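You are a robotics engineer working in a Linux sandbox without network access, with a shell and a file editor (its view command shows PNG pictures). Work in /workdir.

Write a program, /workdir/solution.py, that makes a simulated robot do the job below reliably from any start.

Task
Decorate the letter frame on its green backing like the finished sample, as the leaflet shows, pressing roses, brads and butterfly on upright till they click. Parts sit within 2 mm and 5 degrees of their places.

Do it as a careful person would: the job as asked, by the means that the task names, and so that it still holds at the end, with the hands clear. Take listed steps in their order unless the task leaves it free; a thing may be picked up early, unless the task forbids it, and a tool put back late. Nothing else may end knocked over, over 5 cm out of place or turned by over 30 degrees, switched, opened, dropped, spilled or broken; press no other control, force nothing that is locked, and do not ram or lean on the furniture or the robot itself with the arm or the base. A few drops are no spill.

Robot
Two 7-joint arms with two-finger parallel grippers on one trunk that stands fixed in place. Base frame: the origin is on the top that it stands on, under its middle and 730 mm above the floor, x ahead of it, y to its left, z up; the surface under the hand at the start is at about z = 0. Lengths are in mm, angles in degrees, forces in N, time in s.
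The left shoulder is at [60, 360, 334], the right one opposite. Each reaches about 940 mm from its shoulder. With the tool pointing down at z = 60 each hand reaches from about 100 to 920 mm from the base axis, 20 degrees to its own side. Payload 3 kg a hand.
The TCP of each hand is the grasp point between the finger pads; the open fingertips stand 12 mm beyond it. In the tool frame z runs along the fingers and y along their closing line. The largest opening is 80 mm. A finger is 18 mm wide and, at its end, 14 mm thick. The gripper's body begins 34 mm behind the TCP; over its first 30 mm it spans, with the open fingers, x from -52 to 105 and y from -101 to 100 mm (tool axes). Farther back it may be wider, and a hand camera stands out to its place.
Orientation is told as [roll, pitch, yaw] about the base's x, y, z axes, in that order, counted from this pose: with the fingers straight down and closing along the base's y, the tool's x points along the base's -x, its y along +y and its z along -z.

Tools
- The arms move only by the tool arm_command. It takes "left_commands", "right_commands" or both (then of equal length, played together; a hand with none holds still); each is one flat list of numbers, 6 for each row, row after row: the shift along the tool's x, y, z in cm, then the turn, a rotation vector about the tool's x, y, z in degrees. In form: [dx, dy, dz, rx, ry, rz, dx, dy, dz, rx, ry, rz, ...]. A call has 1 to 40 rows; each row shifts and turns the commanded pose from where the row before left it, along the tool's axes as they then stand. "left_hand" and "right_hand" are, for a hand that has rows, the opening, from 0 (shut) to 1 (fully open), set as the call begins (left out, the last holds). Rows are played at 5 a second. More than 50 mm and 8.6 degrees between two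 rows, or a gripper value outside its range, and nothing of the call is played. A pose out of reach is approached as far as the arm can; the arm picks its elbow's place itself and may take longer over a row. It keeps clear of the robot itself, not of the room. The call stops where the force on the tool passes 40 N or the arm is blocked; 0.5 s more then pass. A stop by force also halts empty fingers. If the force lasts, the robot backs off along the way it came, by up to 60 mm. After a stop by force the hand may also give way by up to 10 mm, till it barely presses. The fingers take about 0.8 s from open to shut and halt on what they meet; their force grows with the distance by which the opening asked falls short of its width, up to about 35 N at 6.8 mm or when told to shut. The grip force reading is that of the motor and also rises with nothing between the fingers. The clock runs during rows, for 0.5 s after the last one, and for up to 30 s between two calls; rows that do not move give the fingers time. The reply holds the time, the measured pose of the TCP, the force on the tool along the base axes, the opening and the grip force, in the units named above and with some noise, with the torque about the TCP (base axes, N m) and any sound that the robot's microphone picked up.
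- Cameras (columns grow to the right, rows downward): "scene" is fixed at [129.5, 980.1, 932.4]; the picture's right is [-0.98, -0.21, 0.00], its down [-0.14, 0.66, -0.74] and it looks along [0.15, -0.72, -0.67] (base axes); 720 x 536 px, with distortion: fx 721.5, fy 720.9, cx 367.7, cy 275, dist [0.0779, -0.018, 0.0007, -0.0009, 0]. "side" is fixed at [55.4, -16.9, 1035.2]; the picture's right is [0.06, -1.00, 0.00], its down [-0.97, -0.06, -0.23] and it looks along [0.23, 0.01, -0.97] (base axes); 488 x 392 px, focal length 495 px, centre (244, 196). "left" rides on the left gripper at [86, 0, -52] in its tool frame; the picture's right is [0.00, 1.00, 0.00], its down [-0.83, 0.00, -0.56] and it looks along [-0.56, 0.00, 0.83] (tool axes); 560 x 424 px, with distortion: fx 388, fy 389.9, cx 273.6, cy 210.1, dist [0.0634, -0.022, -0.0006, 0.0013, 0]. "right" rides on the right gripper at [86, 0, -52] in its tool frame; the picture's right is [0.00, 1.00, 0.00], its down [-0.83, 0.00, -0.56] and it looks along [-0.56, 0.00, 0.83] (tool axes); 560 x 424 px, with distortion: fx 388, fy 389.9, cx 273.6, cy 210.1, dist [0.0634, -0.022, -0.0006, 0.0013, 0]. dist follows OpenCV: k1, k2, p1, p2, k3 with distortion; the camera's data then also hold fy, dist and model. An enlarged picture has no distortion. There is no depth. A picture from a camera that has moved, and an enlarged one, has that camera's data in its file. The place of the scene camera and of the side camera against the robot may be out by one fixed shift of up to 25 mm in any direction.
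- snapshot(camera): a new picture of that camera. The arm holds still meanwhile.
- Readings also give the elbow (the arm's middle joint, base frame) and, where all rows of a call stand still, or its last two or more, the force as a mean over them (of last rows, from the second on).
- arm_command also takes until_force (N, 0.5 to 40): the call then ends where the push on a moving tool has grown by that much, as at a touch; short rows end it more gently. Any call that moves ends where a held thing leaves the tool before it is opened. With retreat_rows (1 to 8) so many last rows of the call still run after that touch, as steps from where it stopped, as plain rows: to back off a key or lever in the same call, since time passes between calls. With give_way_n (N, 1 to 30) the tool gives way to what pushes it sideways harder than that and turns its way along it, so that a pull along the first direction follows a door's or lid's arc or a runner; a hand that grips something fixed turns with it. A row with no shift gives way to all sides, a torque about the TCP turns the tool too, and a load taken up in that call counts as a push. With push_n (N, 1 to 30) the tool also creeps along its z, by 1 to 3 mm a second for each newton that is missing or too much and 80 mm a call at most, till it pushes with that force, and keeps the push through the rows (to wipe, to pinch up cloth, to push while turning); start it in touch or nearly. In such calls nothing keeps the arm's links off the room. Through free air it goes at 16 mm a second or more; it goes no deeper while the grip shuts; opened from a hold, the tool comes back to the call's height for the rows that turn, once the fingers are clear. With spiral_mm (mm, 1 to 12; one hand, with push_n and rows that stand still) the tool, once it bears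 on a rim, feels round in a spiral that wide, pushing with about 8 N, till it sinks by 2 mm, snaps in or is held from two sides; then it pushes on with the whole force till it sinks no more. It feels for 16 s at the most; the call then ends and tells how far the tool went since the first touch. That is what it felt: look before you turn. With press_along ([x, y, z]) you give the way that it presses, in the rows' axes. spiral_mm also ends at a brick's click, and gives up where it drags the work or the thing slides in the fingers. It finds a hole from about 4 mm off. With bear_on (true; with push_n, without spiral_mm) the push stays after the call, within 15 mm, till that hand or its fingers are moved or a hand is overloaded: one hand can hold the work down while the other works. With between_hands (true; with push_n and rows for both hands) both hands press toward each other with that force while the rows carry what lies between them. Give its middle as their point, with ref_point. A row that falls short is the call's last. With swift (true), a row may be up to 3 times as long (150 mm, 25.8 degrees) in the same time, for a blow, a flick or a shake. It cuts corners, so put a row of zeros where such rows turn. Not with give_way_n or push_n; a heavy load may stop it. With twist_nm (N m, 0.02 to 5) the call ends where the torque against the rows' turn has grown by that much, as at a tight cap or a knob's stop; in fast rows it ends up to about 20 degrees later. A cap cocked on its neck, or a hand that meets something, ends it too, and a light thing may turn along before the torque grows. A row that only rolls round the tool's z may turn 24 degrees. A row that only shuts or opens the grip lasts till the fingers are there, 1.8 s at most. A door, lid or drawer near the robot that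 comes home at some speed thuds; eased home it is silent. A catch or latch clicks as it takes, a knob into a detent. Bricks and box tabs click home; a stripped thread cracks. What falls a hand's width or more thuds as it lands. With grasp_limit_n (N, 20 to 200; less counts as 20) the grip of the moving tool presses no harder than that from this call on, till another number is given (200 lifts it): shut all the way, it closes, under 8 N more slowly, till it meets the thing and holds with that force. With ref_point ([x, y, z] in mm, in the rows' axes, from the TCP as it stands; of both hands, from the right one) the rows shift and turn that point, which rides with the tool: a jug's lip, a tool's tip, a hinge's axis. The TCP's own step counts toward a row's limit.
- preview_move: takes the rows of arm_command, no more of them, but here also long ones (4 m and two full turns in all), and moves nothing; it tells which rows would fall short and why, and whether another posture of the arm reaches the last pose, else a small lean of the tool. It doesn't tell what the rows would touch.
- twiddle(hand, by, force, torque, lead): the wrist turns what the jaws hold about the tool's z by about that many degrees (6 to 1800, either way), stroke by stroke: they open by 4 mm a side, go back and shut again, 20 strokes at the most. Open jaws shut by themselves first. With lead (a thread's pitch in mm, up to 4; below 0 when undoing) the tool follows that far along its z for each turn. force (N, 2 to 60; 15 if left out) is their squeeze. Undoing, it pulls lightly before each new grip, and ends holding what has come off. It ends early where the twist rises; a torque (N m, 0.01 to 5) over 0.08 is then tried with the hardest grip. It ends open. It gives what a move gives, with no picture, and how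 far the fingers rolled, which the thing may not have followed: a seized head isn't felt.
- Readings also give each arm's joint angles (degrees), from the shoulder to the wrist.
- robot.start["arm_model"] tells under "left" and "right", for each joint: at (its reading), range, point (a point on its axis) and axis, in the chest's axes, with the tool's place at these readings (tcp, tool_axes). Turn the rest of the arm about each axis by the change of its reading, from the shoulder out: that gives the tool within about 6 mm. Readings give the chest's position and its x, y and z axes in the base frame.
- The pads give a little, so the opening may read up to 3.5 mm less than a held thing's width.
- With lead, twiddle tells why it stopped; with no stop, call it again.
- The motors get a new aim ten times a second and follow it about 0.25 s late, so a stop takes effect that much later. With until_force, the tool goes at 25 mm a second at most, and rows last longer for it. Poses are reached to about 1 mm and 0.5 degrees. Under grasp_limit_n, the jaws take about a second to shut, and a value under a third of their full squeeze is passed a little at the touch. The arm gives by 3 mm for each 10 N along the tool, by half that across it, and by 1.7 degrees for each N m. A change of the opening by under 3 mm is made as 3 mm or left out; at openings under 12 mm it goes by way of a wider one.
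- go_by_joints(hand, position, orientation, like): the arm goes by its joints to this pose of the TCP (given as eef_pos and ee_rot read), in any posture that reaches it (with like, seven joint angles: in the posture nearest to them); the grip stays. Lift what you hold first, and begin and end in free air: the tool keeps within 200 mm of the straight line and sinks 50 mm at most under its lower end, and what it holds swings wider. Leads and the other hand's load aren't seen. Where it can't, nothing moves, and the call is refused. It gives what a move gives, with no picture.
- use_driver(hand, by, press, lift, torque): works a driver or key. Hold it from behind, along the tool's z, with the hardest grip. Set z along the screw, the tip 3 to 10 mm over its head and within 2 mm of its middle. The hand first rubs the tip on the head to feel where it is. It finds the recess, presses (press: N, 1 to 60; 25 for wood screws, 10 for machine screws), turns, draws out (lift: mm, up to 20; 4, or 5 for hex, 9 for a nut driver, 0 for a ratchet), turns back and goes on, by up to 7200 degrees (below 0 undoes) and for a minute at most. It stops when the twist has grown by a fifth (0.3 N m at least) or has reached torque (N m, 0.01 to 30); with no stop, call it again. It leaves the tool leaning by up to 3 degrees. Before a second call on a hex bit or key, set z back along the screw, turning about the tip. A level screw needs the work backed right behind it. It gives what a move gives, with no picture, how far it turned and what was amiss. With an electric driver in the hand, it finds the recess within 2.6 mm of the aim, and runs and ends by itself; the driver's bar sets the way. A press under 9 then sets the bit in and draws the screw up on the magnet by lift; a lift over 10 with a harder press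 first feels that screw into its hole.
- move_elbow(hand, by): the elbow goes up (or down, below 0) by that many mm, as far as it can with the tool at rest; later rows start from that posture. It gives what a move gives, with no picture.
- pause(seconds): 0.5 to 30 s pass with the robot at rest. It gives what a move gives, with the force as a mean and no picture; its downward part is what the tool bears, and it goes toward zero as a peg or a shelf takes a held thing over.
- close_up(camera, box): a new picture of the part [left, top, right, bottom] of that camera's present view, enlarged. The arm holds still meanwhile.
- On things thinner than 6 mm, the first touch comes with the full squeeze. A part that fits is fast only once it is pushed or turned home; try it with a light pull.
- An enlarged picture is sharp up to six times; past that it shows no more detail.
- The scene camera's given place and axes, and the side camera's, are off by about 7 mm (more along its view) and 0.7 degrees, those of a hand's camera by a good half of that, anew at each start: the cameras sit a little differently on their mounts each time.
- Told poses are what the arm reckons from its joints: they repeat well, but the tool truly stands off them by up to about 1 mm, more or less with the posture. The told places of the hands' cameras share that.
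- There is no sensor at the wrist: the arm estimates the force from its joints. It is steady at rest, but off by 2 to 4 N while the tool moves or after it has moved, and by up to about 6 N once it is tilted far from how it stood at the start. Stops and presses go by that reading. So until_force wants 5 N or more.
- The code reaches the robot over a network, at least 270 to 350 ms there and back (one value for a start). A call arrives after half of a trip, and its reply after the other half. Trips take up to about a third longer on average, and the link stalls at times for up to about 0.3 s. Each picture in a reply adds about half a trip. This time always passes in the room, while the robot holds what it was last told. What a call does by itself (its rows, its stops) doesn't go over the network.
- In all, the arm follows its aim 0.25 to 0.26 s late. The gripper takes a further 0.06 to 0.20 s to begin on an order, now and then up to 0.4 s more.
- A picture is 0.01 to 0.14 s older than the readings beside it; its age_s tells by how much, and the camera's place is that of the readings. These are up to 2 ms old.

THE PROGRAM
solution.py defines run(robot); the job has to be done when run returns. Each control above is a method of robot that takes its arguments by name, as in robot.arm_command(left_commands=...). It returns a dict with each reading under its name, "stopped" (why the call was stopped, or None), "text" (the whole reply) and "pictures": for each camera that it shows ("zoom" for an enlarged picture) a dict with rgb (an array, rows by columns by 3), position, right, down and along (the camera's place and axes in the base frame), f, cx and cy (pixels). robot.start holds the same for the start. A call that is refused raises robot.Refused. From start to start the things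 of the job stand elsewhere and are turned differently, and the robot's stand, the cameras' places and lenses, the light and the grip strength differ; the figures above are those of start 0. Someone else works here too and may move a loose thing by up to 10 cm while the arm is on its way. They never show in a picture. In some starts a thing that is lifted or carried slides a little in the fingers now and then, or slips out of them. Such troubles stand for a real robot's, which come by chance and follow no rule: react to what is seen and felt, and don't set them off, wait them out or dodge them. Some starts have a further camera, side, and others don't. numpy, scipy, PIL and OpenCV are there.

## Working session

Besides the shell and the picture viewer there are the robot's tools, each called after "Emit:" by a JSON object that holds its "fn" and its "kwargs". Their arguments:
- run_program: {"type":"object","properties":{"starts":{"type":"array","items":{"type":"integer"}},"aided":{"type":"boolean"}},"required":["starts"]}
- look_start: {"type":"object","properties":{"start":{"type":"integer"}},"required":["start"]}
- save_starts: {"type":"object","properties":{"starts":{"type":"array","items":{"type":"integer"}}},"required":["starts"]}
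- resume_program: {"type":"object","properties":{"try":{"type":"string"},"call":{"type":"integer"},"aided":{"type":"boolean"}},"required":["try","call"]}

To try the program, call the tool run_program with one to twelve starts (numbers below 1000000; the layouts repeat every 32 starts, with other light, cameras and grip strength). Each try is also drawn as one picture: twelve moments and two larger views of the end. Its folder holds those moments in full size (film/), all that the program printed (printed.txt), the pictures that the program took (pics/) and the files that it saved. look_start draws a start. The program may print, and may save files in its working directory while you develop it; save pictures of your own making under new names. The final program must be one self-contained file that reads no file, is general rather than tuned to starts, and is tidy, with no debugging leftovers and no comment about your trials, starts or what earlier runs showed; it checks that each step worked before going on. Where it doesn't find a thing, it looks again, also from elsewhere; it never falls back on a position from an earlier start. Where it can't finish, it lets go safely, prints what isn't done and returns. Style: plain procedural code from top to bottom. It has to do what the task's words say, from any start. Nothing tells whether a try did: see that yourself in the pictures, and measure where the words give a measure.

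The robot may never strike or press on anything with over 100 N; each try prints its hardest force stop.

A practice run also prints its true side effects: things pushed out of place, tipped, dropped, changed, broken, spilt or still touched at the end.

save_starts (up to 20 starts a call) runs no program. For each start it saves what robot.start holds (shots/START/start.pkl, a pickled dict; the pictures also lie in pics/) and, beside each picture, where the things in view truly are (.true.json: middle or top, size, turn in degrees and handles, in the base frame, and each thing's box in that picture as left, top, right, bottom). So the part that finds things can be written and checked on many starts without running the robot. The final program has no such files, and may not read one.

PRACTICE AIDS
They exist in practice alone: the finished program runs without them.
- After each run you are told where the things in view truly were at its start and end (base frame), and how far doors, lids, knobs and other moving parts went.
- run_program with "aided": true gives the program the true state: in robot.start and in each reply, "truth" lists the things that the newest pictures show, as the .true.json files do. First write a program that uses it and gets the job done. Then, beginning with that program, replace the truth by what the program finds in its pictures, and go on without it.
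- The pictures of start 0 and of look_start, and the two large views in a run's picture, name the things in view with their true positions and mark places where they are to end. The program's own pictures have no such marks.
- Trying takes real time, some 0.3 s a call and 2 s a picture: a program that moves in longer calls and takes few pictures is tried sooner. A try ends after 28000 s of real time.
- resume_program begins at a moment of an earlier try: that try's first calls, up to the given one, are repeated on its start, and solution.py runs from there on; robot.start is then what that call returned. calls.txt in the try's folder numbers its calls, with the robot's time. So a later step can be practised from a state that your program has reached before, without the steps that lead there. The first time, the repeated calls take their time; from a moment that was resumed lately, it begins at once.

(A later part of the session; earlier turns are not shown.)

```bash
cd /workdir && cat src/60_planning* src/44_kinds*
```

```text
# ---------------------------------------------------------------- choosing a grip

HOVER, STATION = 45.0, 130.0
LEANS = (0, 25, 45, 49, 52, 54, -11, -22)
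HOPELESS = 160.0


def way_out(R):
    """The direction in which open fingers leave a part: upward, within the plane of their pads."""
    return R @ unit((UP @ R - [0, 0, 1]) * [1, 0, 1])


def station(p, R):
    """The tool's place from which the camera looks down on a grip."""
    return p + STATION * way_out(R) - 15 * R[:, 0]


def hand_boxes(width, opening):
    """Boxes, in the tool's axes and to one side, that cover a finger between shut and open, and the gripper's body."""
    near, far = width / 2, opening / 2
    return np.array([[(-9, near, -10), (9, far + 14, 12)], [(-10, near + 8, -22), (10, far + 22, -6)],
                     [(-10, near + 13, -40), (10, far + 29, -16)], [(-24, 0, -110), (24, 101, -34)],
                     [(-52, 0, -75), (-24, 17, -44.5)], [(66, 0, -75), (106, 21, -33)]])


def ground_gap(job, p, R, width, opening):
    """How far the hand's lowest corner stays over whatever surface lies under it, at a grip and just before it."""
    boxes = hand_boxes(width, opening)
    corners = np.array([(x, side * y, high[2]) for low, high in boxes for x in np.linspace(low[0], high[0], 4)
                        for y in np.linspace(low[1], high[1], 5) for side in (1, -1)]) @ R.T + p
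    corners = corners[:, None] + np.outer((0, 3, 6), way_out(R))
    return (corners[..., 2] - level_at(job, corners, 2.0)).min()


def obstacles(job, but):
    """Points on all parts but one, and on the frame's pegs."""
    parts = [part for part in job.loose + seated_parts(job)[1:] if part is not but]
    points = [np.r_[SHAPES[part.kind].cloud[::2], SHAPES[part.kind].top[::2, :3]] @ part.R.T + part.p for part in parts]
    frame = job.seats[0].part
    return np.concatenate(points + [np.array(FRAME_PEGS) @ frame.R.T + frame.p if frame else np.zeros((0, 3))])


def part_gap(points, p, R, width, opening):
    """How near the hand comes to these points, at a grip and on its way there."""
    points = points[(points[:, 2] > p[2] - 20) & (norm(points[:, :2] - p[:2], axis=1) < 130)]
    q = (points - p - np.array([0, 12, 24])[:, None, None] * way_out(R)) @ R
    q[..., 1] = abs(q[..., 1])
    return min(box_distance(q, low, high).min(initial=20.0) for low, high in hand_boxes(width, opening))


def crowding(gap):
    return 10 * max(1 - gap / 5, 0) ** 2 + 25 * (gap < 0.7)


def levelled(R):
    return twist(unit(np.cross(R[:, 2], UP)) * tilt_of(R)) @ R


def lift_for(job, p, R, width):
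    """How far a grip has to be raised for the hand to stay off the ground."""
    return max(0.8 - ground_gap(job, p, R, width, width + 9), 0)


def raised(job, places, R, width, spare, cost, square=False):
    """A grip at the one of these places that has to be raised least; beyond so many spare mm it soon loses its hold."""
    lifts = [lift_for(job, p, R, width) for p in places]
    lift, index = min(lifts), np.argmin(lifts)
    cost += (index > 0) + lift / 2 + 20 * max(lift - spare, 0)
    return SimpleNamespace(p=places[index] + lift * UP, R=R, width=width, square=square, cost=cost)


def lowest_edge(R, lean):
    """From the tool's place to the middle of the fingertips' lowest edge."""
    return R @ (-9 * np.clip(lean / 35, -1, 1), 0, FINGERTIP)


def grips_on_tipped(job, part):
    """Grips round the waist of a round part that lies tipped over, best of all across its axis."""
    spec = KINDS[part.kind]
    for angle, lean in product(range(0, 360, 15), LEANS):
        R, crosswise = tool_axes(heading(part.R[:, 2]) + angle, lean), angle % 180 == 0
        across = np.array([-0.5, 0.5]) * spec.grips[0][3] if crosswise else spec.shape.cloud @ part.R.T @ R[:, 1]
        middle = part.p + spec.waist * part.R[:, 2]
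        middle += R[:, 1] * ((across.min() + across.max()) / 2 - (middle - part.p) @ R[:, 1])
        yield raised(job, [middle - R @ (-3, 0, 8)], R, np.ptp(across), 3.0, 2.0 * (not crosswise))


def usual_grips(job, part):
    """The grips that suit a kind of part, with the tool square to it or leaning, and tilted with it or level."""
    spec, flat = KINDS[part.kind], tilt_of(part.R) <= 13
    if spec.waist and not flat:
        yield from grips_on_tipped(job, part)
        if tilt_of(part.R) > 30:
            return
    for (u, v, angle, width), flip, lean in product(spec.grips, (-90, 90), LEANS):
        for axes in [part.R] if flat else [part.R, levelled(part.R)]:
            R, square = axes @ tool_axes(angle + flip, lean), lean == 0 and flat
            level = spec.tips[1] if square else spec.tips[0]
            low_side = width / 2 * abs(R[:, 1] @ part.R[:, 2])
            p = part.p + part.R @ (u, v, level) - lowest_edge(R, lean) - low_side * UP
            places = [p + shift * R[:, 0] for shift in ((0, 4, -4) if square and spec.waist else (0,))]
            yield raised(job, places, R, width, spec.tips[2] - level, 3.0 * (axes is not part.R), square)


def pinch(points, places, R):
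    """How the pads meet a part's points when they shut at each of these places.

    Gives the middle and the width along the closing line, how far inside the pads' rims they bear, and how far askew.
    """
    q = np.float32(points @ R) - np.float32(places @ R)[:, None]
    inside, rows = np.minimum(9 - abs(q[..., 0]), 11 - abs(q[..., 2] - 1)), np.arange(len(q))
    ends, bites, spots = [], [], []
    for side in (-1, 1):
        outward = np.where(inside > -1, side * q[..., 1], -99)
        ends.append(outward.max(1))
        bearing = inside - 10 * np.maximum(ends[-1][:, None] - outward - 0.6, 0)
        bites.append(bearing.max(1))
        spots.append(q[rows, bearing.argmax(1), ::2])
    width = ends[0] + ends[1]
    return (ends[1] - ends[0]) / 2, width, np.minimum(*bites), norm(spots[0] - spots[1], axis=1) / np.maximum(width, 1)


def grips_by_form(job, part):
    """Grips worked out from a flat part's outline, for when it lies so that the usual ones are hard to get."""
    shape = SHAPES[part.kind]
    points = shape.walls @ part.R.T + part.p
    floor = np.r_[middle_of(part)[:2], points[:, 2].min() + 0.8]
    rolls, heights = ((0, -4, 4, -8, 8), (0, 4)) if tilt_of(part.R) > 3 else ((0,), (0,))
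    for yaw, lean, roll, height in product(range(0, 360, 10), LEANS, rolls, heights):
        R = turn(2, yaw) @ turn(0, roll) @ tool_axes(0, lean)
        places = floor + height * UP + np.outer(np.arange(-shape.radius, shape.radius, 2), turn(2, yaw)[:, 0]) - lowest_edge(R, lean)
        middles, widths, bites, skews = pinch(points, places, R)
        for index in np.flatnonzero((bites > 2) & (skews < 0.3) & (widths > 8) & (widths < 68))[::1 if lean > 40 else 3]:
            p = places[index] + middles[index] * R[:, 1]
            p += UP * lift_for(job, p, R, widths[index])
            (middle,), (width,), (bite,), (skew,) = pinch(points, p[None], R)
            if bite > 1.2 and skew < 0.3 and abs(width - widths[index]) < 1.5:
                off_middle = norm(((middle_of(part) - p - lowest_edge(R, lean)) @ R)[::2]) * (0.6 if KINDS[part.kind].soft else 0.15)
                cost = 4 + 6 * max(4 - bite, 0) ** 1.5 + 20 * skew + off_middle + 10 * (part_gap(points, p, R, width + 4, width + 9) < 1)
                yield SimpleNamespace(p=p + middle * R[:, 1], R=R, width=float(width), square=False, cost=cost)


def held_as(part, p, R):
    """A part's pose in the axes of a tool at this pose."""
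    return (part.p - p) @ R, R.T @ part.R


def tool_for(hold, p, R):
    """The tool's pose that brings a part, held like this, to a pose."""
    return p - R @ hold[1].T @ hold[0], R @ hold[1].T


def seat_pose(job, seat):
    base = job.backing if seat.base == "backing" else job.seats[0].part
    return base.p + base.R @ seat.place, base.R


def righting(axis):
    """The lean that stands a held part up best, given its axis in the tool's axes, and the tilt that remains."""
    lean = np.clip(wrap(np.degrees(np.arctan2(axis[0], -axis[2])) - 15) + 15, -22, 52)
    return lean, np.degrees(np.arccos(np.clip(tool_axes(0, lean)[2] @ axis, -1, 1)))


def resting_tilt(kind, tilt):
    """The tilt at which a part comes to rest when it is let go at this one."""
    topples = tilt > (27 if "rose" in kind else 40)
    return min([rest for rest in KINDS[kind].tipped if topples and rest > 35], key=lambda rest: abs(rest - tilt - 15), default=0)


def reach_cost(job, hand, p, R, width, near=REST):
    """How hard it is for an arm to work at a pose and at its station; and the posture for the station."""
    J, cost = best_posture(job, hand, p, R, near, -40, 0.3, width + 9)
    if cost > 100:
        return np.inf, None
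    J, above = best_posture(job, hand, station(p, R), R, J, 0, 6, width + 9)
    return cost + above / 2, J


def cost_of(plan):
    return plan.cost


def alike(plan, hand, grip, degrees):
    return plan.hand == hand and np.trace(grip.R @ plan.R.T) > 1 + 2 * np.cos(np.radians(degrees))


def cheapest_plan(job, part, seat, grips, liked=None, liking=0.0):
    """The best hand and grip to take a part straight to its seat, or else to a free spot where it will lie better.

    Plans like a given one get a bonus, so that the choice does not waver with each new picture.
    """
    spec, points, goal = KINDS[part.kind], obstacles(job, part), seat_pose(job, seat)
    plans = []
    for grip, hand in product([grip for grip in grips if grip.cost < 60], job.calibrated):
        hold = held_as(part, grip.p, grip.R)
        failures = sum(alike(failed, hand, grip, 12) and norm(failed.p - grip.p) < 12 for failed in job.failures)
        bonus = liking * alike(liked, hand, grip, 25) + 3 * alike(liked, hand, grip, 8) if liked else 0
        cost = grip.cost + (hand != job.hand) + 10 * failures - bonus
        tilt_left = righting(hold[1][:, 2])[1]
        in_vain = resting_tilt(part.kind, tilt_left) > max(tilt_of(part.R) - 20, 0)
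        detour = 18 + 6 * seat.detours + tilt_left / 3 + (25 + liking) * in_vain
        plans.append(SimpleNamespace(**{**vars(grip), "cost": cost + detour}, hand=hand, turns=None))
        for spin in range(0, 360, max(spec.period, 30)) if grip.square else ():
            p, R = tool_for(hold, goal[0], goal[1] @ turn(2, spin))
            plans.append(SimpleNamespace(**{**vars(grip), "cost": cost}, hand=hand, turns=turn(2, spin), goal=(p, R)))
    best = SimpleNamespace(cost=HOPELESS, turns=None)
    for plan in sorted(plans, key=cost_of):
        if plan.cost < best.cost:
            plan.cost += crowding(part_gap(points, plan.p, plan.R, plan.width, plan.width + 9))
        if plan.turns is not None and plan.cost < best.cost:
            plan.cost += crowding(part_gap(points, *plan.goal, plan.width, plan.width + 5))
        if plan.turns is not None and plan.cost < best.cost:
            plan.cost += reach_cost(job, plan.hand, *plan.goal, plan.width)[0]
        if plan.cost < best.cost:
            cost, plan.posture = reach_cost(job, plan.hand, plan.p, plan.R, plan.width)
            plan.cost += cost
            best = min(best, plan, key=cost_of)
    return best


def best_plan(job, part, seat, liked=None, liking=0.0):
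    """The best plan with a usual grip or, if that is a poor one, with a grip by the part's form."""
    plans = [cheapest_plan(job, part, seat, usual_grips(job, part), liked, liking)]
    if not KINDS[part.kind].waist and part.kind != "frame" and plans[0].cost > 22 - liking:
        plans.append(cheapest_plan(job, part, seat, grips_by_form(job, part), liked, liking))
    best = min(plans, key=cost_of)
    if best.cost >= HOPELESS:
        lose(job, part, part.p)
        raise Setback(f"there is no way to grip the {part.kind}")
    return best


def free_spots(job, part):
    """A few spots, well apart, where a part would lie on the mat with room round it."""
    shape = SHAPES[part.kind]
    spots = np.array([(u, v, -8) for u in range(-330, 331, 15) for v in range(-150, 121, 15)]) @ job.backing.R.T + job.backing.p
    rim = spots[:, None] + np.c_[circle(min(shape.radius, 110) + 22, count=16), np.zeros(16)]
    uneven = (level_at(job, rim) != 6).mean(1) + (level_at(job, spots) != 6)
    room = np.min([norm(spots - other.p, axis=1) - SHAPES[other.kind].radius for other in job.loose if other is not part]
                  + [np.full(len(spots), 200.0)], 0) - shape.radius
    leeway = np.min([column_distance(side, spots) - 50 for side in HANDS] + [room_distance(job, spots) + 40], 0)
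    costs = 60 * uneven + np.maximum(50 - room, 0) / 2 + np.maximum(130 - leeway, 0) / 12 + norm(spots - middle_of(part), axis=1) / 200
    for _ in range(6):
        index = costs.argmin()
        yield spots[index], costs[index]
        costs = costs + 100 * (norm(spots - spots[index], axis=1) < 50)


def prospect(job, part, spot, R):
    """The cost of taking a part on to its seat once it has been let go over a spot, turned like this."""
    seat = next(seat for seat in job.seats if seat.kind == part.kind and not seat.part)
    R = twist(unit(np.cross(UP, R[:, 2])) * (resting_tilt(part.kind, tilt_of(R)) - tilt_of(R))) @ R
    part.p, part.R = resting(SHAPES[part.kind], R, spot), R
    return cheapest_plan(job, part, seat, usual_grips(job, part)).cost


def way_to_lay_down(job, hand, part):
    """The tool's pose and the posture for laying the held part down, as upright as may be, and handy for the next grip."""
    shape, lean, width = SHAPES[part.kind], righting(part.hold[1][:, 2])[0], part.width
    points, ways = obstacles(job, part), []
    for (spot, cost), yaw in product(list(free_spots(job, part)), range(0, 360, 30)):
        R = tool_axes(yaw, lean)
        p = resting(shape, R @ part.hold[1], spot) - R @ part.hold[0]
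        p = p + UP * (lift_for(job, p, R, width) + 0.3)
        reach, posture = reach_cost(job, hand, p, R, width, joints_now(job, hand))
        cost += reach + crowding(part_gap(points, p, R, width, width + 9))
        ways.append(SimpleNamespace(p=p, R=R, posture=posture, spot=spot, cost=cost))
    best = SimpleNamespace(cost=np.inf)
    for way in sorted(ways, key=cost_of)[:20]:
        if way.cost + 4 < best.cost:
            way.cost += prospect(job, part, way.spot, way.R @ part.hold[1])
            best = min(best, way, key=cost_of)
    if best.cost == np.inf:
        raise Setback("there is no free spot within reach")
    return best.p, best.R, best.posture
SHAPES = make_shapes()


def kind_of(name, tint, tips, grips, waist=None, tipped=(), period=360, press=None, force=25, squeeze=80):
    """What there is to know about a kind of part.

    tint: its colour; tips: the lowest level for the fingertips, the one that its seat needs, and the highest;
    grips: the middle, direction and width of each grip that suits its seat;
    waist: where a round part is held when it lies tipped over; tipped: the tilts at which it then rests;
    press: how it is pressed on, if it is to click; force and squeeze: how hard and how far the fingers may shut on it.
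    """
    return SimpleNamespace(shape=SHAPES[name], tint=np.array(tint), tips=tips, grips=grips, waist=waist, tipped=tipped, period=period,
                           press=press, force=force, squeeze=squeeze, soft=squeeze < 6)


def brad_kind(name, tint, width, waist, tipped, period=360, press="from above"):
    """A brad's rim has sixteen facets; it keeps its turn only when gripped across two of them."""
    grips = [(0, 0, angle, width) for angle in np.arange(11.25, 180, 22.5)]
    return kind_of(name, tint, (2.5, 4, 5.8), grips, waist, tipped, period, press, 40)


def rose_kind(name, tint, width, waist, tilt, press="held", squeeze=7.5):
    grips = [(0, 0, angle, width) for angle in range(0, 180, 15)]
    return kind_of(name, tint, (5, 6, 9), grips, waist, (tilt, 180), 360, press, 25, squeeze)


KINDS = {
    "frame": kind_of("frame", (-0.05, 0.03), (1.6, 1.6, 3), [(-60, 4, 0, 44), (60, 4, 0, 44), (0, 81, 90, 42), (0, -77, 90, 50)]),
    "curled swirl": kind_of("curled swirl", (0.40, -0.28), (3, 3, 6), [(1.9, -16.2, 44, 12.3), (0, 12, 0, 28.5)]),
    "long swirl": kind_of("long swirl", (0.42, -0.30), (3, 3, 6), [(8.4, 0.1, 174, 12.6), (6.6, -8.1, 164, 13)]),
    "letter": kind_of("letter", (0.44, -0.42), (6, 9.5, 10.3), [(0, 4, 0, 45.6)]),
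    "butterfly": kind_of("butterfly", (0.53, -0.56), (4.5, 7, 7.8), [(0, -1.1, 90, 26.5)], press="from above"),
    "collar": kind_of("collar", (-0.13, -0.43), (2, 2, 3),
                      [(*turn(2, a)[:2, 0] * 2.5, a + 1.4, 48.9) for a in range(0, 360, 72)], tipped=(28, 50), period=72, squeeze=0.9),
    "pearl": brad_kind("pearl", (0.10, -0.10), 14, 7, (98, 125, 150, 175), 1, "held"),
    "brass brad": brad_kind("brass brad", (0.39, -0.64), 17.6, 5, (33, 90, 180)),
    "steel brad": brad_kind("steel brad", (0.12, -0.08), 17.6, 5, (33, 90, 180)),
    "teal rose": rose_kind("teal rose", (-0.32, -0.21), 23.6, 12, 62),
    "pink rose": rose_kind("pink rose", (0.52, 0.02), 32, 13, 45),
    "cream rose": rose_kind("cream rose", (0.11, -0.32), 35.8, 14, 38, "from above", 2.8)}

# The leaflet's order: each part, what it sits on, its place there, and how far its pegs stand up.
DESIGN = [
    ("frame", "backing", (0, 0, 0), 8),
    ("curled swirl", "frame", (-65, 70, 8), 5), ("long swirl", "frame", (65, -60, 8), 5), ("letter", "backing", (0, 0, 0), 5),
    ("butterfly", "frame", (0, 81, 8), 5), ("collar", "frame", (60, 40, 8), 13), ("collar", "frame", (-60, -26, 8), 13),
    ("pearl", "frame", (70, 78, 8), 5), ("pearl", "frame", (47, 89, 8), 5),
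    ("brass brad", "frame", (-20, -75, 8), 5), ("steel brad", "frame", (4, -75, 8), 5), ("steel brad", "frame", (28, -75, 8), 5),
    ("teal rose", "frame", (-62, 21, 8), 5), ("teal rose", "frame", (63, -5, 8), 5), ("teal rose", "frame", (-55, -78, 8), 5),
    ("pink rose", "frame", (60, 40, 16), 5), ("cream rose", "frame", (-60, -26, 16), 5)]
FRAME_PEGS = [(-74, 78, 13), (-59, 50, 13), (72.5, -45, 13), (63, -84, 13)] + [
    (u, v, z + rise) for kind, base, (u, v, z), rise in DESIGN if base == "frame" and "swirl" not in kind]
ORANGE_TINT = np.array([0.40, -0.635])
```

```bash
cd /workdir && cat src/70_handling* 
```

```text
# ---------------------------------------------------------------- picking up and laying down

# How firmly a held part is taken to keep its pose, in the tool's axes. One picture cannot tell x from z; parts slide along z.
FIRM_HOLD = [6, 1, 1, 1.5, 1.5, 1.5]
SOFT_HOLD = [6, 1, 1, 1.5, 1.5, 10]
LOOSE_HOLD = [0.7, 0.7, 0.7, 0.05, 0.05, 0.01]


def look_at(job, hand, part):
    """An enlarged picture of a part, in which the others count as hidden unless they lie lower on the work."""
    others = [other for other in job.loose if other is not part] + [
        other for other in seated_parts(job)[1:] if other is not part and other.p[2] > part.p[2] - 4]
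    return without(photograph(job, hand, middle_of(part), 2.4 * SHAPES[part.kind].radius + 30), others, 1.0)


def recognise(job, part, view):
    """Finds a part anew near its known place, in a picture from above."""
    point = grounded(job, middle_of(part))
    seen = spot_frame(view) if part.kind == "frame" else identify(view, [part.kind], point, 8)
    unmoved = guess_near(view, part.kind, part.p, part.R)
    if unmoved.share > 0.5 and unmoved.merit > (seen.merit if seen else 13):
        seen = unmoved
    if part.kind != "frame" and (not seen or seen.share < 0.6 or seen.off > 0.18):
        seen = max([guess for guess in (seen, identify(view, SMALL_KINDS, point, 8)) if guess], key=merit_of, default=None)
    if not seen or seen.kind != part.kind:
        lose(job, part, part.p)
        if seen:
            note_part(job, seen)
        raise Setback(f"the {part.kind} is not where it was seen")
    part.p, part.R = seen.p, seen.R


def settle(job, views, part):
    """Takes a part to lie flat where it nearly does so, unless it may be bridging the mat's edge."""
    shape = SHAPES[part.kind]
    points = shape.cloud @ part.R.T + part.p
    levels = np.r_[level_at(job, points, 2), level_at(job, points, -2)]
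    even = np.ptp(levels) == 0
    if levels.max() < 10 and tilt_of(part.R) < (13 if KINDS[part.kind].waist else 6 * even):
        R = levelled(part.R)
        level = levels[np.argmin(abs(levels - (middle_of(part) - R @ shape.middle)[2]))]
        p = resting(shape, R, np.r_[middle_of(part)[:2], level])
        part.p, part.R, _ = refine(views, shape, p, R, [0, 0, 5 if even or abs(level - part.p[2]) < 2 else 0.1, 50, 50, 0], FINE_STEPS)


def rise(job, hand):
    """Takes a hand that is low down back up to where it can swing freely."""
    p, R = pose(job, hand)
    legs = []
    if p[2] < 62:
        p = p + 25 * (UP if job.held else way_out(R))
        legs.append((p, R, 60))
    if p[2] < 125:
        p = p + way_out(R) * (145 - p[2]) / way_out(R)[2] - 15 * R[:, 0]
        for way in (legs + [(p, R, 150)], legs):
            if way and arm_stays_clear(job, hand, way):
                slide(job, hand, way, 1)
                break
        if pose(job, hand)[0][2] < 90:
            reach_by_joints(job, hand, p, R, joints_now(job, hand))


def leads_on(job, earlier, plan):
    """Whether the hand can go straight on to a plan's grip from where it stands for an earlier one."""
    legs = [(plan.p + height * way_out(plan.R), plan.R, 25) for height in (HOVER, 0)]
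    return alike(earlier, plan.hand, plan, 25) and arm_stays_clear(job, plan.hand, legs)


def approach(job, part, seat):
    """Brings a hand over a part, measures how it lies, and gives the plan for gripping it."""
    plan = best_plan(job, part, seat)
    for liking in (5, 15, 30, 50):
        hand, job.trying = plan.hand, plan
        go_to(job, hand, station(plan.p, plan.R), plan.R, plan.posture)
        if KINDS[part.kind].soft:
            play(job, hand, [STILL] * 5, 80)
        views = [look_at(job, hand, part)]
        recognise(job, part, views[0])
        plan = best_plan(job, part, seat, plan, liking)
        if leads_on(job, job.trying, plan):
            move(job, hand, plan.p + HOVER * way_out(plan.R), plan.R, opening=round(plan.width + 9))
            views.append(look_at(job, hand, part))
            part.share = measure(views, part)
            if min(appraise(view, part.kind, part.p, part.R).share for view in views) < 0.3:
                lose(job, part, part.p)
                raise Setback(f"the {part.kind} does not show as it should")
            settle(job, views, part)
            plan, job.trying = best_plan(job, part, seat, plan, liking + 6), plan
            if leads_on(job, job.trying, plan):
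                return plan
            rise(job, hand)
    raise Setback(f"there is no settled way to grip the {part.kind}")


def follow_hand(job):
    """Keeps the pose of the held part up to date."""
    p, R = pose(job, job.hand)
    job.held.p, job.held.R = p + R @ job.held.hold[0], R @ job.held.hold[1]


def load_balls(part):
    """Balls, in the tool's axes, that cover a held part."""
    shape = SHAPES[part.kind]
    cells = np.unique(np.rint(np.r_[shape.cloud, shape.top[:, :3]][:, :2] / 24), axis=0) * 24
    centres = np.c_[cells, np.full(len(cells), shape.middle[2])] @ part.hold[1].T + part.hold[0]
    return np.c_[np.full(len(cells), 7), centres, np.full(len(cells), 16)]


def firm_hold(part):
    return SOFT_HOLD if KINDS[part.kind].soft else FIRM_HOLD


def shape_in_hand(job):
    """The held part's form; a soft one is squashed along the closing line."""
    part, shape = job.held, SHAPES[job.held.kind]
    if not KINDS[part.kind].soft:
        return shape
    line = part.hold[1][1]
    squash = np.eye(3) - np.clip(1 - opening_now(job, job.hand) / part.width, 0, 0.3) * np.outer(line, line)
    return SimpleNamespace(**{**vars(shape), "cloud": shape.cloud @ squash, "top": np.c_[shape.top[:, :3] @ squash, shape.top[:, 3:]]})


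def sense_hold(job, firmness, share_before=0.0):
    """Looks at the part in the fingers and learns how it sits there; gives how far it has shifted and tipped.

    If it has moved or shows worse than before, it is looked for as having slid or swung between the pads.
    """
    part, shape = job.held, shape_in_hand(job)
    follow_hand(job)
    view = photograph(job, job.hand, middle_of(part), 2.2 * shape.radius + 20)
    tcp, axes = view.tool

    def fit(firmness, drop=0, pitch=0):
        swung = twist(pitch * axes[:, 1])
        p, R, share = refine([view], shape, tcp + swung @ (part.p - tcp) - drop * UP, swung @ part.R, firmness, axes=axes)
        return SimpleNamespace(p=p, R=R, share=share, shift=norm(p + R @ shape.middle - middle_of(part)))

    best = fit(firmness)
    if best.share < max(share_before - 0.12, 0.4) or share_before and best.shift > 1:
        slid = [best] + [fit(firmness, drop) for drop in (-3, 3, 6)]
        swung = [fit(LOOSE_HOLD, drop, pitch) for drop in (-3, 0, 3, 6) for pitch in (0, -14, 14)]
        best = (slid + swung)[np.argmax([fit.share + 0.06 for fit in slid] + [fit.share for fit in swung])]
    if KINDS[part.kind].soft and best.share < 0.45 and appraise(view, part.kind, part.p, part.R).off > 0.35:
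        give_up_load(job)
    tipped = tilt_of(part.R.T @ best.R)
    if best.share > 0.3:
        part.p, part.R = best.p, best.R
    part.hold, part.share = held_as(part, tcp, axes), best.share
    return best.shift, tipped


def shut_gently(job, hand, width):
    """Shuts the fingers to a width, and a millimetre further each time till they feel a soft part; tells whether they do.

    The jaws make no step under 3 mm, so they open a little between two tries.
    """
    for opening in round(width) - np.arange(4):
        play(job, hand, [STILL] * 7, opening, grasp_limit_n=25)
        for _ in range(3):
            play(job, hand, [STILL])
            if job.now[hand + "_finger_force"] > 0.35:
                return True
        play(job, hand, [STILL] * 4, opening + 5)
    return False


def grasp(job, part, plan):
    """Grips a part as planned, and learns how it sits in the fingers."""
    hand, spec, job.trying = plan.hand, KINDS[part.kind], plan
    legs = [(plan.p + HOVER * way_out(plan.R), plan.R, 25), (plan.p + 6 * way_out(plan.R), plan.R, 25), (plan.p, plan.R, 15)]
    touched = descend(job, hand, legs, 1.5, opening=round(plan.width + 9))
    if norm(pose(job, hand)[0] - plan.p) > 3:
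        raise Setback(f"the fingers did not get down to the {part.kind}")
    if touched:
        slide(job, hand, [(pose(job, hand)[0] + 0.8 * UP, plan.R, 25)])
    if spec.soft:
        holds, part.width = shut_gently(job, hand, plan.width - spec.squeeze), plan.width
    else:
        squeeze = spec.squeeze if plan.square or spec.waist else 7.5
        play(job, hand, [STILL] * 7, plan.width - squeeze, grasp_limit_n=spec.force)
        part.width, may_roll = opening_now(job, hand) + 1.3, spec.waist and not plan.square
        holds = part.width > 7.5 and job.now[hand + "_finger_force"] > 1 and (may_roll or abs(part.width - plan.width) < 4.5)
    if not holds:
        raise Setback(f"the fingers did not close on the {part.kind} as they should")
    part.grip = opening_now(job, hand)
    p, R = pose(job, hand)
    part.p = part.p + R[:, 1] * ((p - plan.p) @ R[:, 1])
    job.held, part.hold = part, held_as(part, p, R)
    sense_hold(job, firm_hold(part) if plan.square else LOOSE_HOLD)
    job.load[hand] = load_balls(part)


def lift_off(job):
    """Lifts the gripped part. A soft one is held too lightly to feel, so a look has to tell whether it came along."""
    rise(job, job.hand)
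    if KINDS[job.held.kind].soft:
        sense_hold(job, SOFT_HOLD, job.held.share)
    job.trying = None


def release(job):
    """Opens the fingers a little and draws them away from the part."""
    hand, part = job.hand, job.held
    follow_hand(job)
    job.held, job.load[hand] = None, NO_LOAD
    play(job, hand, [STILL] * 3, max(part.width + 5, opening_now(job, hand) + 5))
    draw_back(job, hand)


def draw_back(job, hand):
    """Draws the fingers straight out from a part, up to about the height of hovering."""
    p, R = pose(job, hand)
    slide(job, hand, [(p + 24 * way_out(R), R, 40), (p + (HOVER + 5) * way_out(R), R, 130)], 1)
    job.aim[hand] = pose(job, hand)


def lay_down(job):
    """Lays the held part on a free spot of the mat, as upright as the grip allows."""
    hand, part = job.hand, job.held
    play(job, hand, [STILL])
    sense_hold(job, LOOSE_HOLD, part.share)
    p, R, posture = way_to_lay_down(job, hand, part)
    go_to(job, hand, station(p, R), R, posture)
    move(job, hand, p + HOVER * UP, R)
    descend(job, hand, [(p + 10 * UP, R, 25), (p, R, 12)], 2.5)
    release(job)
    rise(job, hand)
```

```bash
cd /workdir && cat src/80_seating* src/90_run*; cat dev_head.py
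```

```text
# ---------------------------------------------------------------- setting parts on their pegs

FEELING = np.r_[[(0, 0)], circle(1.4, count=6)[[0, 3, 1, 4, 2, 5]], circle(2.6, count=6) @ turn(2, 30)[:2, :2]]


def look_past_load(job):
    follow_hand(job)
    return without(photograph(job, job.hand), [job.held], 3.0)


def turn_from_seat(job, seat, part):
    return wrap(heading(seat_pose(job, seat)[1].T @ part.R[:, 0]), KINDS[part.kind].period)


def misplacement(job, seat, part):
    """How far a part is from its seat: sideways, in height at its worst point, and in turn."""
    p, cloud = seat_pose(job, seat)[0], SHAPES[part.kind].cloud
    heights = (cloud @ part.R.T + part.p - p)[:, 2] - cloud[:, 2]
    return norm((middle_of(part) - p)[:2]), abs(heights).max(), abs(turn_from_seat(job, seat, part))


def in_place(job, seat, part, turn_allowed=3.8):
    aside, height, turned = misplacement(job, seat, part)
    return aside < 2.2 and height < 3.5 and turned < turn_allowed


def lower_onto_pegs(job, seat, p, R):
    """Lowers the held part onto its pegs; while it stands on top of them, lifts it and tries a little to the side."""
    hand, play_room = job.hand, 3.2 if KINDS[seat.kind].press else 2.6
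    depth = -0.3 if seat.kind == "letter" else 0.8
    for offset in FEELING:
        goal = p + np.r_[offset, 0]
        legs = [(goal + (seat.rise + 3.5) * UP, R, 25), (goal - depth * UP, R, 10)]
        if offset.any():
            slide(job, hand, [(job.aim[hand][0] + 3 * UP, R, 15), legs.pop(0)])
        if not descend(job, hand, legs, play_room + depth) or pose(job, hand)[0][2] - p[2] < play_room:
            return
    raise Setback(f"the {seat.kind} does not find its pegs")


def thread_onto_peg(job, seat, p, R):
    """Lowers a soft part onto its peg. It is held too lightly to feel a miss, so a look part way down has to tell."""
    hand, part, share = job.hand, job.held, job.held.share
    descend(job, hand, [(p + (seat.rise + 3.5) * UP, R, 25), (p + (seat.rise - 3.3) * UP, R, 8)], 1.5, rest=1)
    shift, tipped = sense_hold(job, SOFT_HOLD, share)
    if pose(job, hand)[0][2] - p[2] > seat.rise - 1.3 or shift > 1.9 or tipped > 9 or part.share < max(share - 0.25, 0.3):
        raise Setback(f"the {seat.kind} has missed its peg")
    descend(job, hand, [(p - 0.8 * UP, R, 10)], 4)


def press_home(job, hand, deepest, hardest):
    """Presses straight down, a little harder each time, till there is a click or the tool sinks too deep; then eases off.

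    The arm bends aside under load, so its aim follows the sideways force that builds up.
    """
    (start, R), first = job.aim[hand], job.now[hand + "_wrist_force"]
    while not job.clicked and pose(job, hand)[0][2] > deepest:
        p, force = job.aim[hand][0], job.now[hand + "_wrist_force"]
        step = np.r_[0.12 * np.subtract(force, first)[:2], -np.clip(0.3 * (hardest - force[2]), 1, 3)]
        if force[2] > hardest - 1 or norm(force) > 36 or norm(p + step - pose(job, hand)[0]) > 19 or slide(job, hand, [(p + step, R, 8)], 2):
            break
    slide(job, hand, [(np.r_[start[:2], max(pose(job, hand)[0][2] - 1.3, job.aim[hand][0][2])], R, 20)], 1)


def inspect(job, seat, part):
    """Measures a part that was just let go, from close by and from above, first of all as sitting on its seat."""
    views = [look_at(job, job.hand, part)]
    rise(job, job.hand)
    views.append(look_at(job, job.hand, part))
    p, R, _ = refine(views, SHAPES[part.kind], seat_pose(job, seat)[0], levelled(part.R), [0.3, 0.3, 0.5, 0.3, 0.3, 0.02], FINE_STEPS)
    seated = np.mean([appraise(view, part.kind, p, R).share for view in views])
    part.share = measure(views, part)
    if seated > part.share - 0.05:
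        part.p, part.R, part.share = p, R, seated


def mount(job, seat, turns):
    """Carries the held part to its seat, sets it on its pegs and looks how it sits."""
    hand, part = job.hand, job.held

    def goal():
        p, R = seat_pose(job, seat)
        return tool_for(part.hold, p, R @ turns)

    p, R = goal()
    posture = reach_cost(job, hand, p, R, part.width, joints_now(job, hand))[1]
    if posture is None:
        raise Setback(f"the seat of the {part.kind} is out of reach with this grip")
    go_to(job, hand, station(p, R), R, posture)
    views = [look_past_load(job)]
    locate_work(job, views, 3)
    p, R = goal()
    move(job, hand, p + HOVER * UP, R)
    views.append(look_past_load(job))
    if not locate_work(job, views, 1.5) and part.kind != "frame":
        job.work_in_doubt = True
        raise Setback("the frame does not show where it should be")
    share = part.share
    if sense_hold(job, firm_hold(part), share)[1] > 7 or part.share < max(share - 0.25, 0.3):
        raise Setback(f"the {part.kind} has slid in the fingers")
    p, R = goal()
    (thread_onto_peg if KINDS[part.kind].soft else lower_onto_pegs)(job, seat, p, R)
    if KINDS[part.kind].press == "held":
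        press_home(job, hand, min(p[2] - 0.6, pose(job, hand)[0][2] - 1.5), 30)
    release(job)
    inspect(job, seat, part)


def turn_on_peg(job, seat):
    """Turns the held part, which sits on its peg, the right way round, and looks how it then sits."""
    part, (p, R) = job.held, pose(job, job.hand)
    spin = turn(2, -turn_from_seat(job, seat, part))
    slide(job, job.hand, [(part.p + spin @ (p - part.p), spin @ R, 10)], 2)
    release(job)
    inspect(job, seat, part)


def press_from_above(job, seat, part):
    """Presses a part that sits on its peg with the shut fingertips, and looks how it then sits."""
    hand, R = job.hand, tool_axes(heading(-pose(job, job.hand)[1][:, 0]))
    p = np.r_[middle_of(part)[:2], seat_pose(job, seat)[0][2] + SHAPES[part.kind].cloud[:, 2].max() + FINGERTIP]
    move(job, hand, p + 25 * UP, R, opening=0)
    descend(job, hand, [(p + 6 * UP, R, 25), (p - 3 * UP, R, 8)], 7)
    press_home(job, hand, p[2] - 9, 36)
    draw_back(job, hand)
    play(job, hand, [STILL] * 3, 50)
    inspect(job, seat, part)
# ---------------------------------------------------------------- the job

def new_job(robot):
    """All that the program knows and learns."""
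    pictures = robot.start["pictures"]
    job = SimpleNamespace(
        robot=robot, now=robot.start, random=np.random.default_rng(0), hand="left", held=None, trying=None,
        fixed_cameras=[pictures[name]["position"] for name in ("scene", "side") if name in pictures],
        backing=SimpleNamespace(kind="backing", p=np.array([350.0, 110, 14]), R=turn(2, -90)),
        seats=[SimpleNamespace(kind=kind, base=base, place=np.array(place, float), rise=rise, part=None, detours=0, flaw=None)
               for kind, base, place, rise in DESIGN],
        loose=[], failures=[], calibrated=[], lost_at=None, clicked=False, work_in_doubt=False,
        lens={hand: {key: pictures[hand][key] for key in ("f", "cx", "cy")} for hand in HANDS},
        load={hand: NO_LOAD for hand in HANDS}, fix={hand: np.zeros(6) for hand in HANDS},
        cast={hand: np.zeros(2) for hand in HANDS}, bias={hand: np.zeros(3) for hand in HANDS})
    job.aim = {hand: pose(job, hand) for hand in HANDS}
    return job


def attempt(step, *arguments, tries=2):
    """Runs a step until it comes off, a few times at most; tells whether it did."""
    for _ in range(tries):
        try:
            step(*arguments)
            return True
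        except Setback as trouble:
            print(f"Setback: {trouble}")
    return False


def free_hand(job):
    """Gets the working hand clear, and lays down what it still holds."""
    if not job.held and opening_now(job, job.hand) < 70:
        play(job, job.hand, [STILL] * 3, opening_now(job, job.hand) + 8)
    rise(job, job.hand)
    if job.held:
        lay_down(job)


def set_down_here(job):
    """Lowers the held part straight down till it touches, and lets go."""
    p, R = pose(job, job.hand)
    descend(job, job.hand, [(p - min(p[2] - 12, 190) * UP, R, 25)], 2.5)
    release(job)
    rise(job, job.hand)


def recover(job):
    """After a setback: remembers the grip that failed, frees the hand, and finds the work again if need be."""
    if job.trying:
        job.failures.append(job.trying)
        job.trying = None
    if not attempt(free_hand, job, tries=3) and job.held:
        attempt(set_down_here, job, tries=1)
    if job.work_in_doubt:
        job.work_in_doubt = not attempt(find_work, job)


def advance(job, seat, part):
    """Takes a loose part to its seat, or to a free spot where it will lie better; tells whether it now sits."""
    clicks = KINDS[seat.kind].press
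    plan = approach(job, part, seat)
    if not in_place(job, seat, part) and not (job.clicked and misplacement(job, seat, part)[0] < 4):
        grasp(job, part, plan)
        if (clicks or part.kind == "collar") and in_place(job, seat, part, 15):
            turn_on_peg(job, seat)
        else:
            lift_off(job)
            if plan.turns is None:
                seat.detours += 1
                lay_down(job)
                return False
            mount(job, seat, plan.turns)
    for _ in range(2):
        if clicks and not job.clicked and part.share > 0.3 and in_place(job, seat, part):
            press_from_above(job, seat, part)
    if not (clicks and job.clicked or part.share > 0.3 and in_place(job, seat, part)):
        raise Setback(f"the {part.kind} does not sit on its pegs")
    if clicks and not job.clicked:
        seat.flaw = "gave no click"
    elif misplacement(job, seat, part)[2] > 5:
        seat.flaw = "seems to sit turned"
    return True


def fill(job, seat):
    """Gets a part onto one seat, looking for it and trying anew as needed."""
    job.clicked = False
    for _ in range(12):
        part = loose_part(job, seat.kind)
        if not part:
            return
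        try:
            if advance(job, seat, part):
                forget(job, part)
                part.p, part.R = seat_pose(job, seat)[0], levelled(part.R)
                seat.part, job.trying = part, None
                rise(job, job.hand)
                return
        except Setback as trouble:
            print(f"Setback: {trouble}")
            recover(job)


def can_take_part(job, seat):
    """Whether all that lies under a seat is there."""
    collars = [other for other in job.seats if other.kind == "collar" and norm(other.place + 8 * UP - seat.place) < 1]
    return seat is job.seats[0] or all(other.part for other in job.seats[:1] + collars)


def check_unfastened(job):
    """Looks whether the swirls and the letter, which only rest on their pegs, are still in place."""
    hand = stand_to_see(job, job.calibrated, job.backing.p, NEARER)[0]
    locate_work(job, [photograph(job, hand)], 3)
    for seat in job.seats[1:4]:
        if seat.part:
            seen = guess_near(look_at(job, hand, seat.part), seat.kind, *seat_pose(job, seat))
            aside, _, turned = misplacement(job, seat, seen)
            if seen.share < 0.3 or aside > 3.5 or turned > 8:
                lose(job, seat.part, seen.p)
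                seat.part = None


def run(robot):
    job = new_job(robot)
    if attempt(find_backing, job):
        for hand in HANDS:
            if attempt(calibrate_hand, job, hand):
                sweep(job, hand)
    if job.calibrated:
        for seat in job.seats:
            if can_take_part(job, seat):
                fill(job, seat)
        if job.seats[0].part and attempt(check_unfastened, job):
            for seat in job.seats[1:4]:
                if not seat.part:
                    fill(job, seat)
    for hand in HANDS:
        attempt(park, job, hand)
    flaws = [f"the {seat.kind} at {seat.place[:2].tolist()} {seat.flaw if seat.part else 'is missing'}"
             for seat in job.seats if seat.flaw or not seat.part]
    print("Not done: " + "; ".join(flaws) if flaws else "All parts are in place.")
import pickle,time,os,builtins,traceback
LOG=open('log.txt','a'); VF=open('views.pkl','ab'); TILES=[]; DEV=SimpleNamespace(n=0,job=None,t0=time.time())
np.set_printoptions(suppress=True,linewidth=200,precision=2)
def print(*a,**k): builtins.print(*a,**k,file=LOG,flush=True)
def r1(a,n=1): return str(np.round(np.asarray(a,float),n).tolist()).replace(' ','')
class Spy:
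    def __init__(s,r): s.r=r; s.start=r.start; s.n=0; s.Refused=r.Refused
    def __getattr__(s,k):
        def f(**a):
            s.n+=1
            try: r=getattr(s.r,k)(**a)
            except s.Refused as e: print('REFUSED',k,e,{q:v for q,v in a.items() if 'commands' not in q}); raise
            if k in('snapshot','close_up','preview_move'): return r
            h=a.get('hand') or ('left' if 'left_commands' in a else 'right')
            extra=[l for l in r['text'].split('\n') if not l.startswith(('t:','left_','right_','chest','left joints allow','right joints allow'))]
            opts={k:round(v,2) if isinstance(v,float) else v for k,v in a.items() if k not in('hand','position','orientation','like') and 'commands' not in k}
            print(f"  [{s.n}] t{r.get('t')} {k[:3]} {h[0]} {r.get(h+'_eef_pos')} {r.get(h+'_ee_rot')} F{r.get(h+'_wrist_force')} o{r.get(h+'_opening')}/{r.get(h+'_finger_force')}".replace(', ',','),r1(r.get(h+'_joint angles'),0).replace('.0','') if k[0]=='g' else '',opts or '',*extra,'STOP' if r['stopped'] else '')
            return r
        return f
def hook(name,after=None,before=None):
    f=globals()[name]
    def g(*a,**k):
        b=before(*a,**k) if before else None
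        r=f(*a,**k)
        if after: after(r,b,*a,**k)
        return r
    globals()[name]=g
def tile(v,kind,p,R,text,size=200):
    px,n,d=expected_edges(v,SHAPES[kind],p,R); c=(px.min(0)+px.max(0))/2; k=size/(np.ptp(px,axis=0).max()*1.3+6)
    if kind in('frame','backing'): c,k=np.array([280,210]),size/560
    im=cv2.warpAffine(np.ascontiguousarray(v.rgb[...,::-1]),np.array([[k,0,size/2-c[0]*k],[0,k,size/2-c[1]*k]]),(size,size),flags=cv2.INTER_CUBIC)
    im=np.uint8(np.clip(255*(im/max(np.percentile(im,98),1))**.85,0,255))
    for q,r in zip((px-c)*k+size/2,d): cv2.circle(im,tuple(np.round(np.clip(q,-999,999)*8).astype(int).tolist()),4,(255,255,0) if r else (255,0,0),-1,cv2.LINE_AA,3)
    cv2.putText(im,f'{v.n} {text}',(2,12),0,.42,(0,0,0),3); cv2.putText(im,f'{v.n} {text}',(2,12),0,.42,(255,255,255))
    os.makedirs('tiles',exist_ok=True); cv2.imwrite(f'tiles/{v.n:03d}_{text.split()[0]}.png',im)
def desc(p): return f'{p.kind} {r1(p.p)} yaw {heading(p.R[:,0]):.1f} tilt {tilt_of(p.R):.1f}'
def a_job(job,b,robot): job.robot=Spy(robot); DEV.job=job
def a_photo(v,b,job,hand,*a):
    DEV.n+=1; v.n=DEV.n; DEV.view=v
    pickle.dump(dict({k:x for k,x in vars(v).items() if k not in('tones','slopes','hidden','directions','rgb')},png=cv2.imencode('.png',v.rgb)[1],hand=hand,fix=job.fix[hand],call=job.robot.n,
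        parts=[(q.kind,q.p,q.R) for q in job.loose],seated=[(q.kind,q.p,q.R) for q in seated_parts(job)],backing=(job.backing.p,job.backing.R)),VF); VF.flush()
def a_ident(r,b,v,kinds,point,reach):
    print('ident',v.n,len(kinds),r1(point,0),r and f'{desc(r)} m{r.merit:.0f} s{r.share:.2f} o{r.off:.2f}')
    if r: tile(v,r.kind,r.p,r.R,'id '+r.kind)
def a_measure(r,b,views,part):
    print('measure',[v.n for v in views],desc(part),f's{r:.2f} moved',r1(part.p-b[0],2),r1(twist_of(part.R@b[1].T)))
    for v in views: tile(v,part.kind,part.p,part.R,'ms '+part.kind)
def a_settle(r,b,job,views,part):
    if part.p is not b[0]: print('settle',desc(part))
def a_hold(r,b,job,*a):
    h=job.held.hold; m=SHAPES[job.held.kind].middle
    print('hold',DEV.view.n,job.held.kind,'shift',r1(h[0]+h[1]@m-b[0]-b[1]@m,2),'turn',r1(twist_of(h[1]@b[1].T)),f's{job.held.share:.2f}','at',r1(h[0]),'axis',r1(h[1][:,2],3)); tile(DEV.view,job.held.kind,job.held.p,job.held.R,'hold')
def a_board(r,b,job,q,views,*a):
    print('base',[v.n for v in views],q.kind,r1(r[0],2),round(heading(r[1][:,0]),2),'moved',r1(r[0]-q.p,2),f's{r[2]:.2f}'); tile(views[-1],q.kind,r[0],r[1],'base')
def a_plan(p,b,job,part,seat,*a): print('plan',part.kind,p.hand,r1(p.p),'yaw',round(heading(-p.R[:,0])),'lean',round(np.degrees(np.arctan2(p.R[2,0],-p.R[2,2]))),'w',round(p.width,1),'cost',round(p.cost,1),'direct' if p.turns is not None else 'STAGE')
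def a_fill(r,b,job,seat):
    e=''
    if seat.part:
        p,R=seat_pose(job,seat); q=seat.part; e=f"{r1((q.p-p)@R,2)} yaw {wrap(heading(R.T@q.R[:,0]),KINDS[q.kind].period):.1f} tilt {tilt_of(q.R):.1f} {r1(misplacement(job,seat,q))} s{q.share:.2f} {seat.flaw or ''}"
    print('SEAT',seat.kind,r1(seat.place,0),'t',job.now['t'],'real',round(time.time()-DEV.t0),'cpu',round(time.process_time()),'call',job.robot.n,'OK' if seat.part else 'MISSING',e)
hook('new_job',a_job); hook('photograph',a_photo); hook('identify',a_ident)
hook('measure',a_measure,lambda v,p:(p.p,p.R)); hook('settle',a_settle,lambda j,v,p:(p.p,p.R)); hook('sense_hold',a_hold,lambda job,*a:job.held.hold)
hook('fit_board',a_board); hook('best_plan',a_plan); hook('fill',a_fill)
for f in('lower_onto_pegs','thread_onto_peg'): hook(f,None,lambda job,seat,p,R:print('goal',r1(p-job.bias[job.hand])))
hook('inspect',lambda r,b,job,seat,part:print('inspect',desc(part),f's{part.share:.2f}',r1(misplacement(job,seat,part)),'clicked' if job.clicked else ''))
hook('calibrate_hand',lambda r,b,job,h:print('CAL',h,job.fix[h],job.bias[h],job.cast[h],job.backing.p))
hook('sweep',lambda r,b,job,h:print('LOOSE',len(job.loose),[(p.kind,r1(p.p,0),round(tilt_of(p.R)),round(p.merit)) for p in job.loose]))
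_run=run
def run(robot):
    try: _run(robot)
    except BaseException: print(traceback.format_exc()); builtins.print(traceback.format_exc()[-600:])
def a_recover(job):
    DEV.setbacks=getattr(DEV,'setbacks',0)+1
    if DEV.setbacks>DEV.most or job.now['t']>DEV.longest: raise KeyboardInterrupt('too many setbacks')
DEV.most=9; DEV.longest=2000
hook('recover',None,a_recover)
def b_fill(job,seat):
    pickle.dump((job.robot.n,[s is seat for s in job.seats].index(True),pickle.dumps({k:v for k,v in vars(job).items() if k not in('robot','now')})),SF); SF.flush()
SF=open('states.pkl','ab')
hook('fill',None,b_fill)

def b_slide(job,hand,legs,*a,**k): return postures_along(job,hand,legs)
def a_slide(r,way,job,hand,legs,*a,**k):
    J=joints_now(job,hand); c=ball_centres(hand,np.array([way[-1],J]),ARM_BALLS); gaps=(np.minimum(room_distance(job,c),c[...,2]+10)-ARM_BALLS[:,4]).min(1)
    if not r and (abs(J-way[-1]).max()>4 or gaps.min()<15): print('DRIFT',hand,r1(way[0],0),r1(way[-1],0),r1(J,0),'gaps',r1(gaps,0))
hook('slide',a_slide,b_slide)
hook('way_to_lay_down',lambda r,b,job,hand,part:print('lay',r1(r[0]),'yaw',round(heading(-r[1][:,0])),'lean',round(np.degrees(np.arctan2(r[1][2,0],-r[1][2,2]))),'tilt',round(tilt_of(r[1]@part.hold[1]))))
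```

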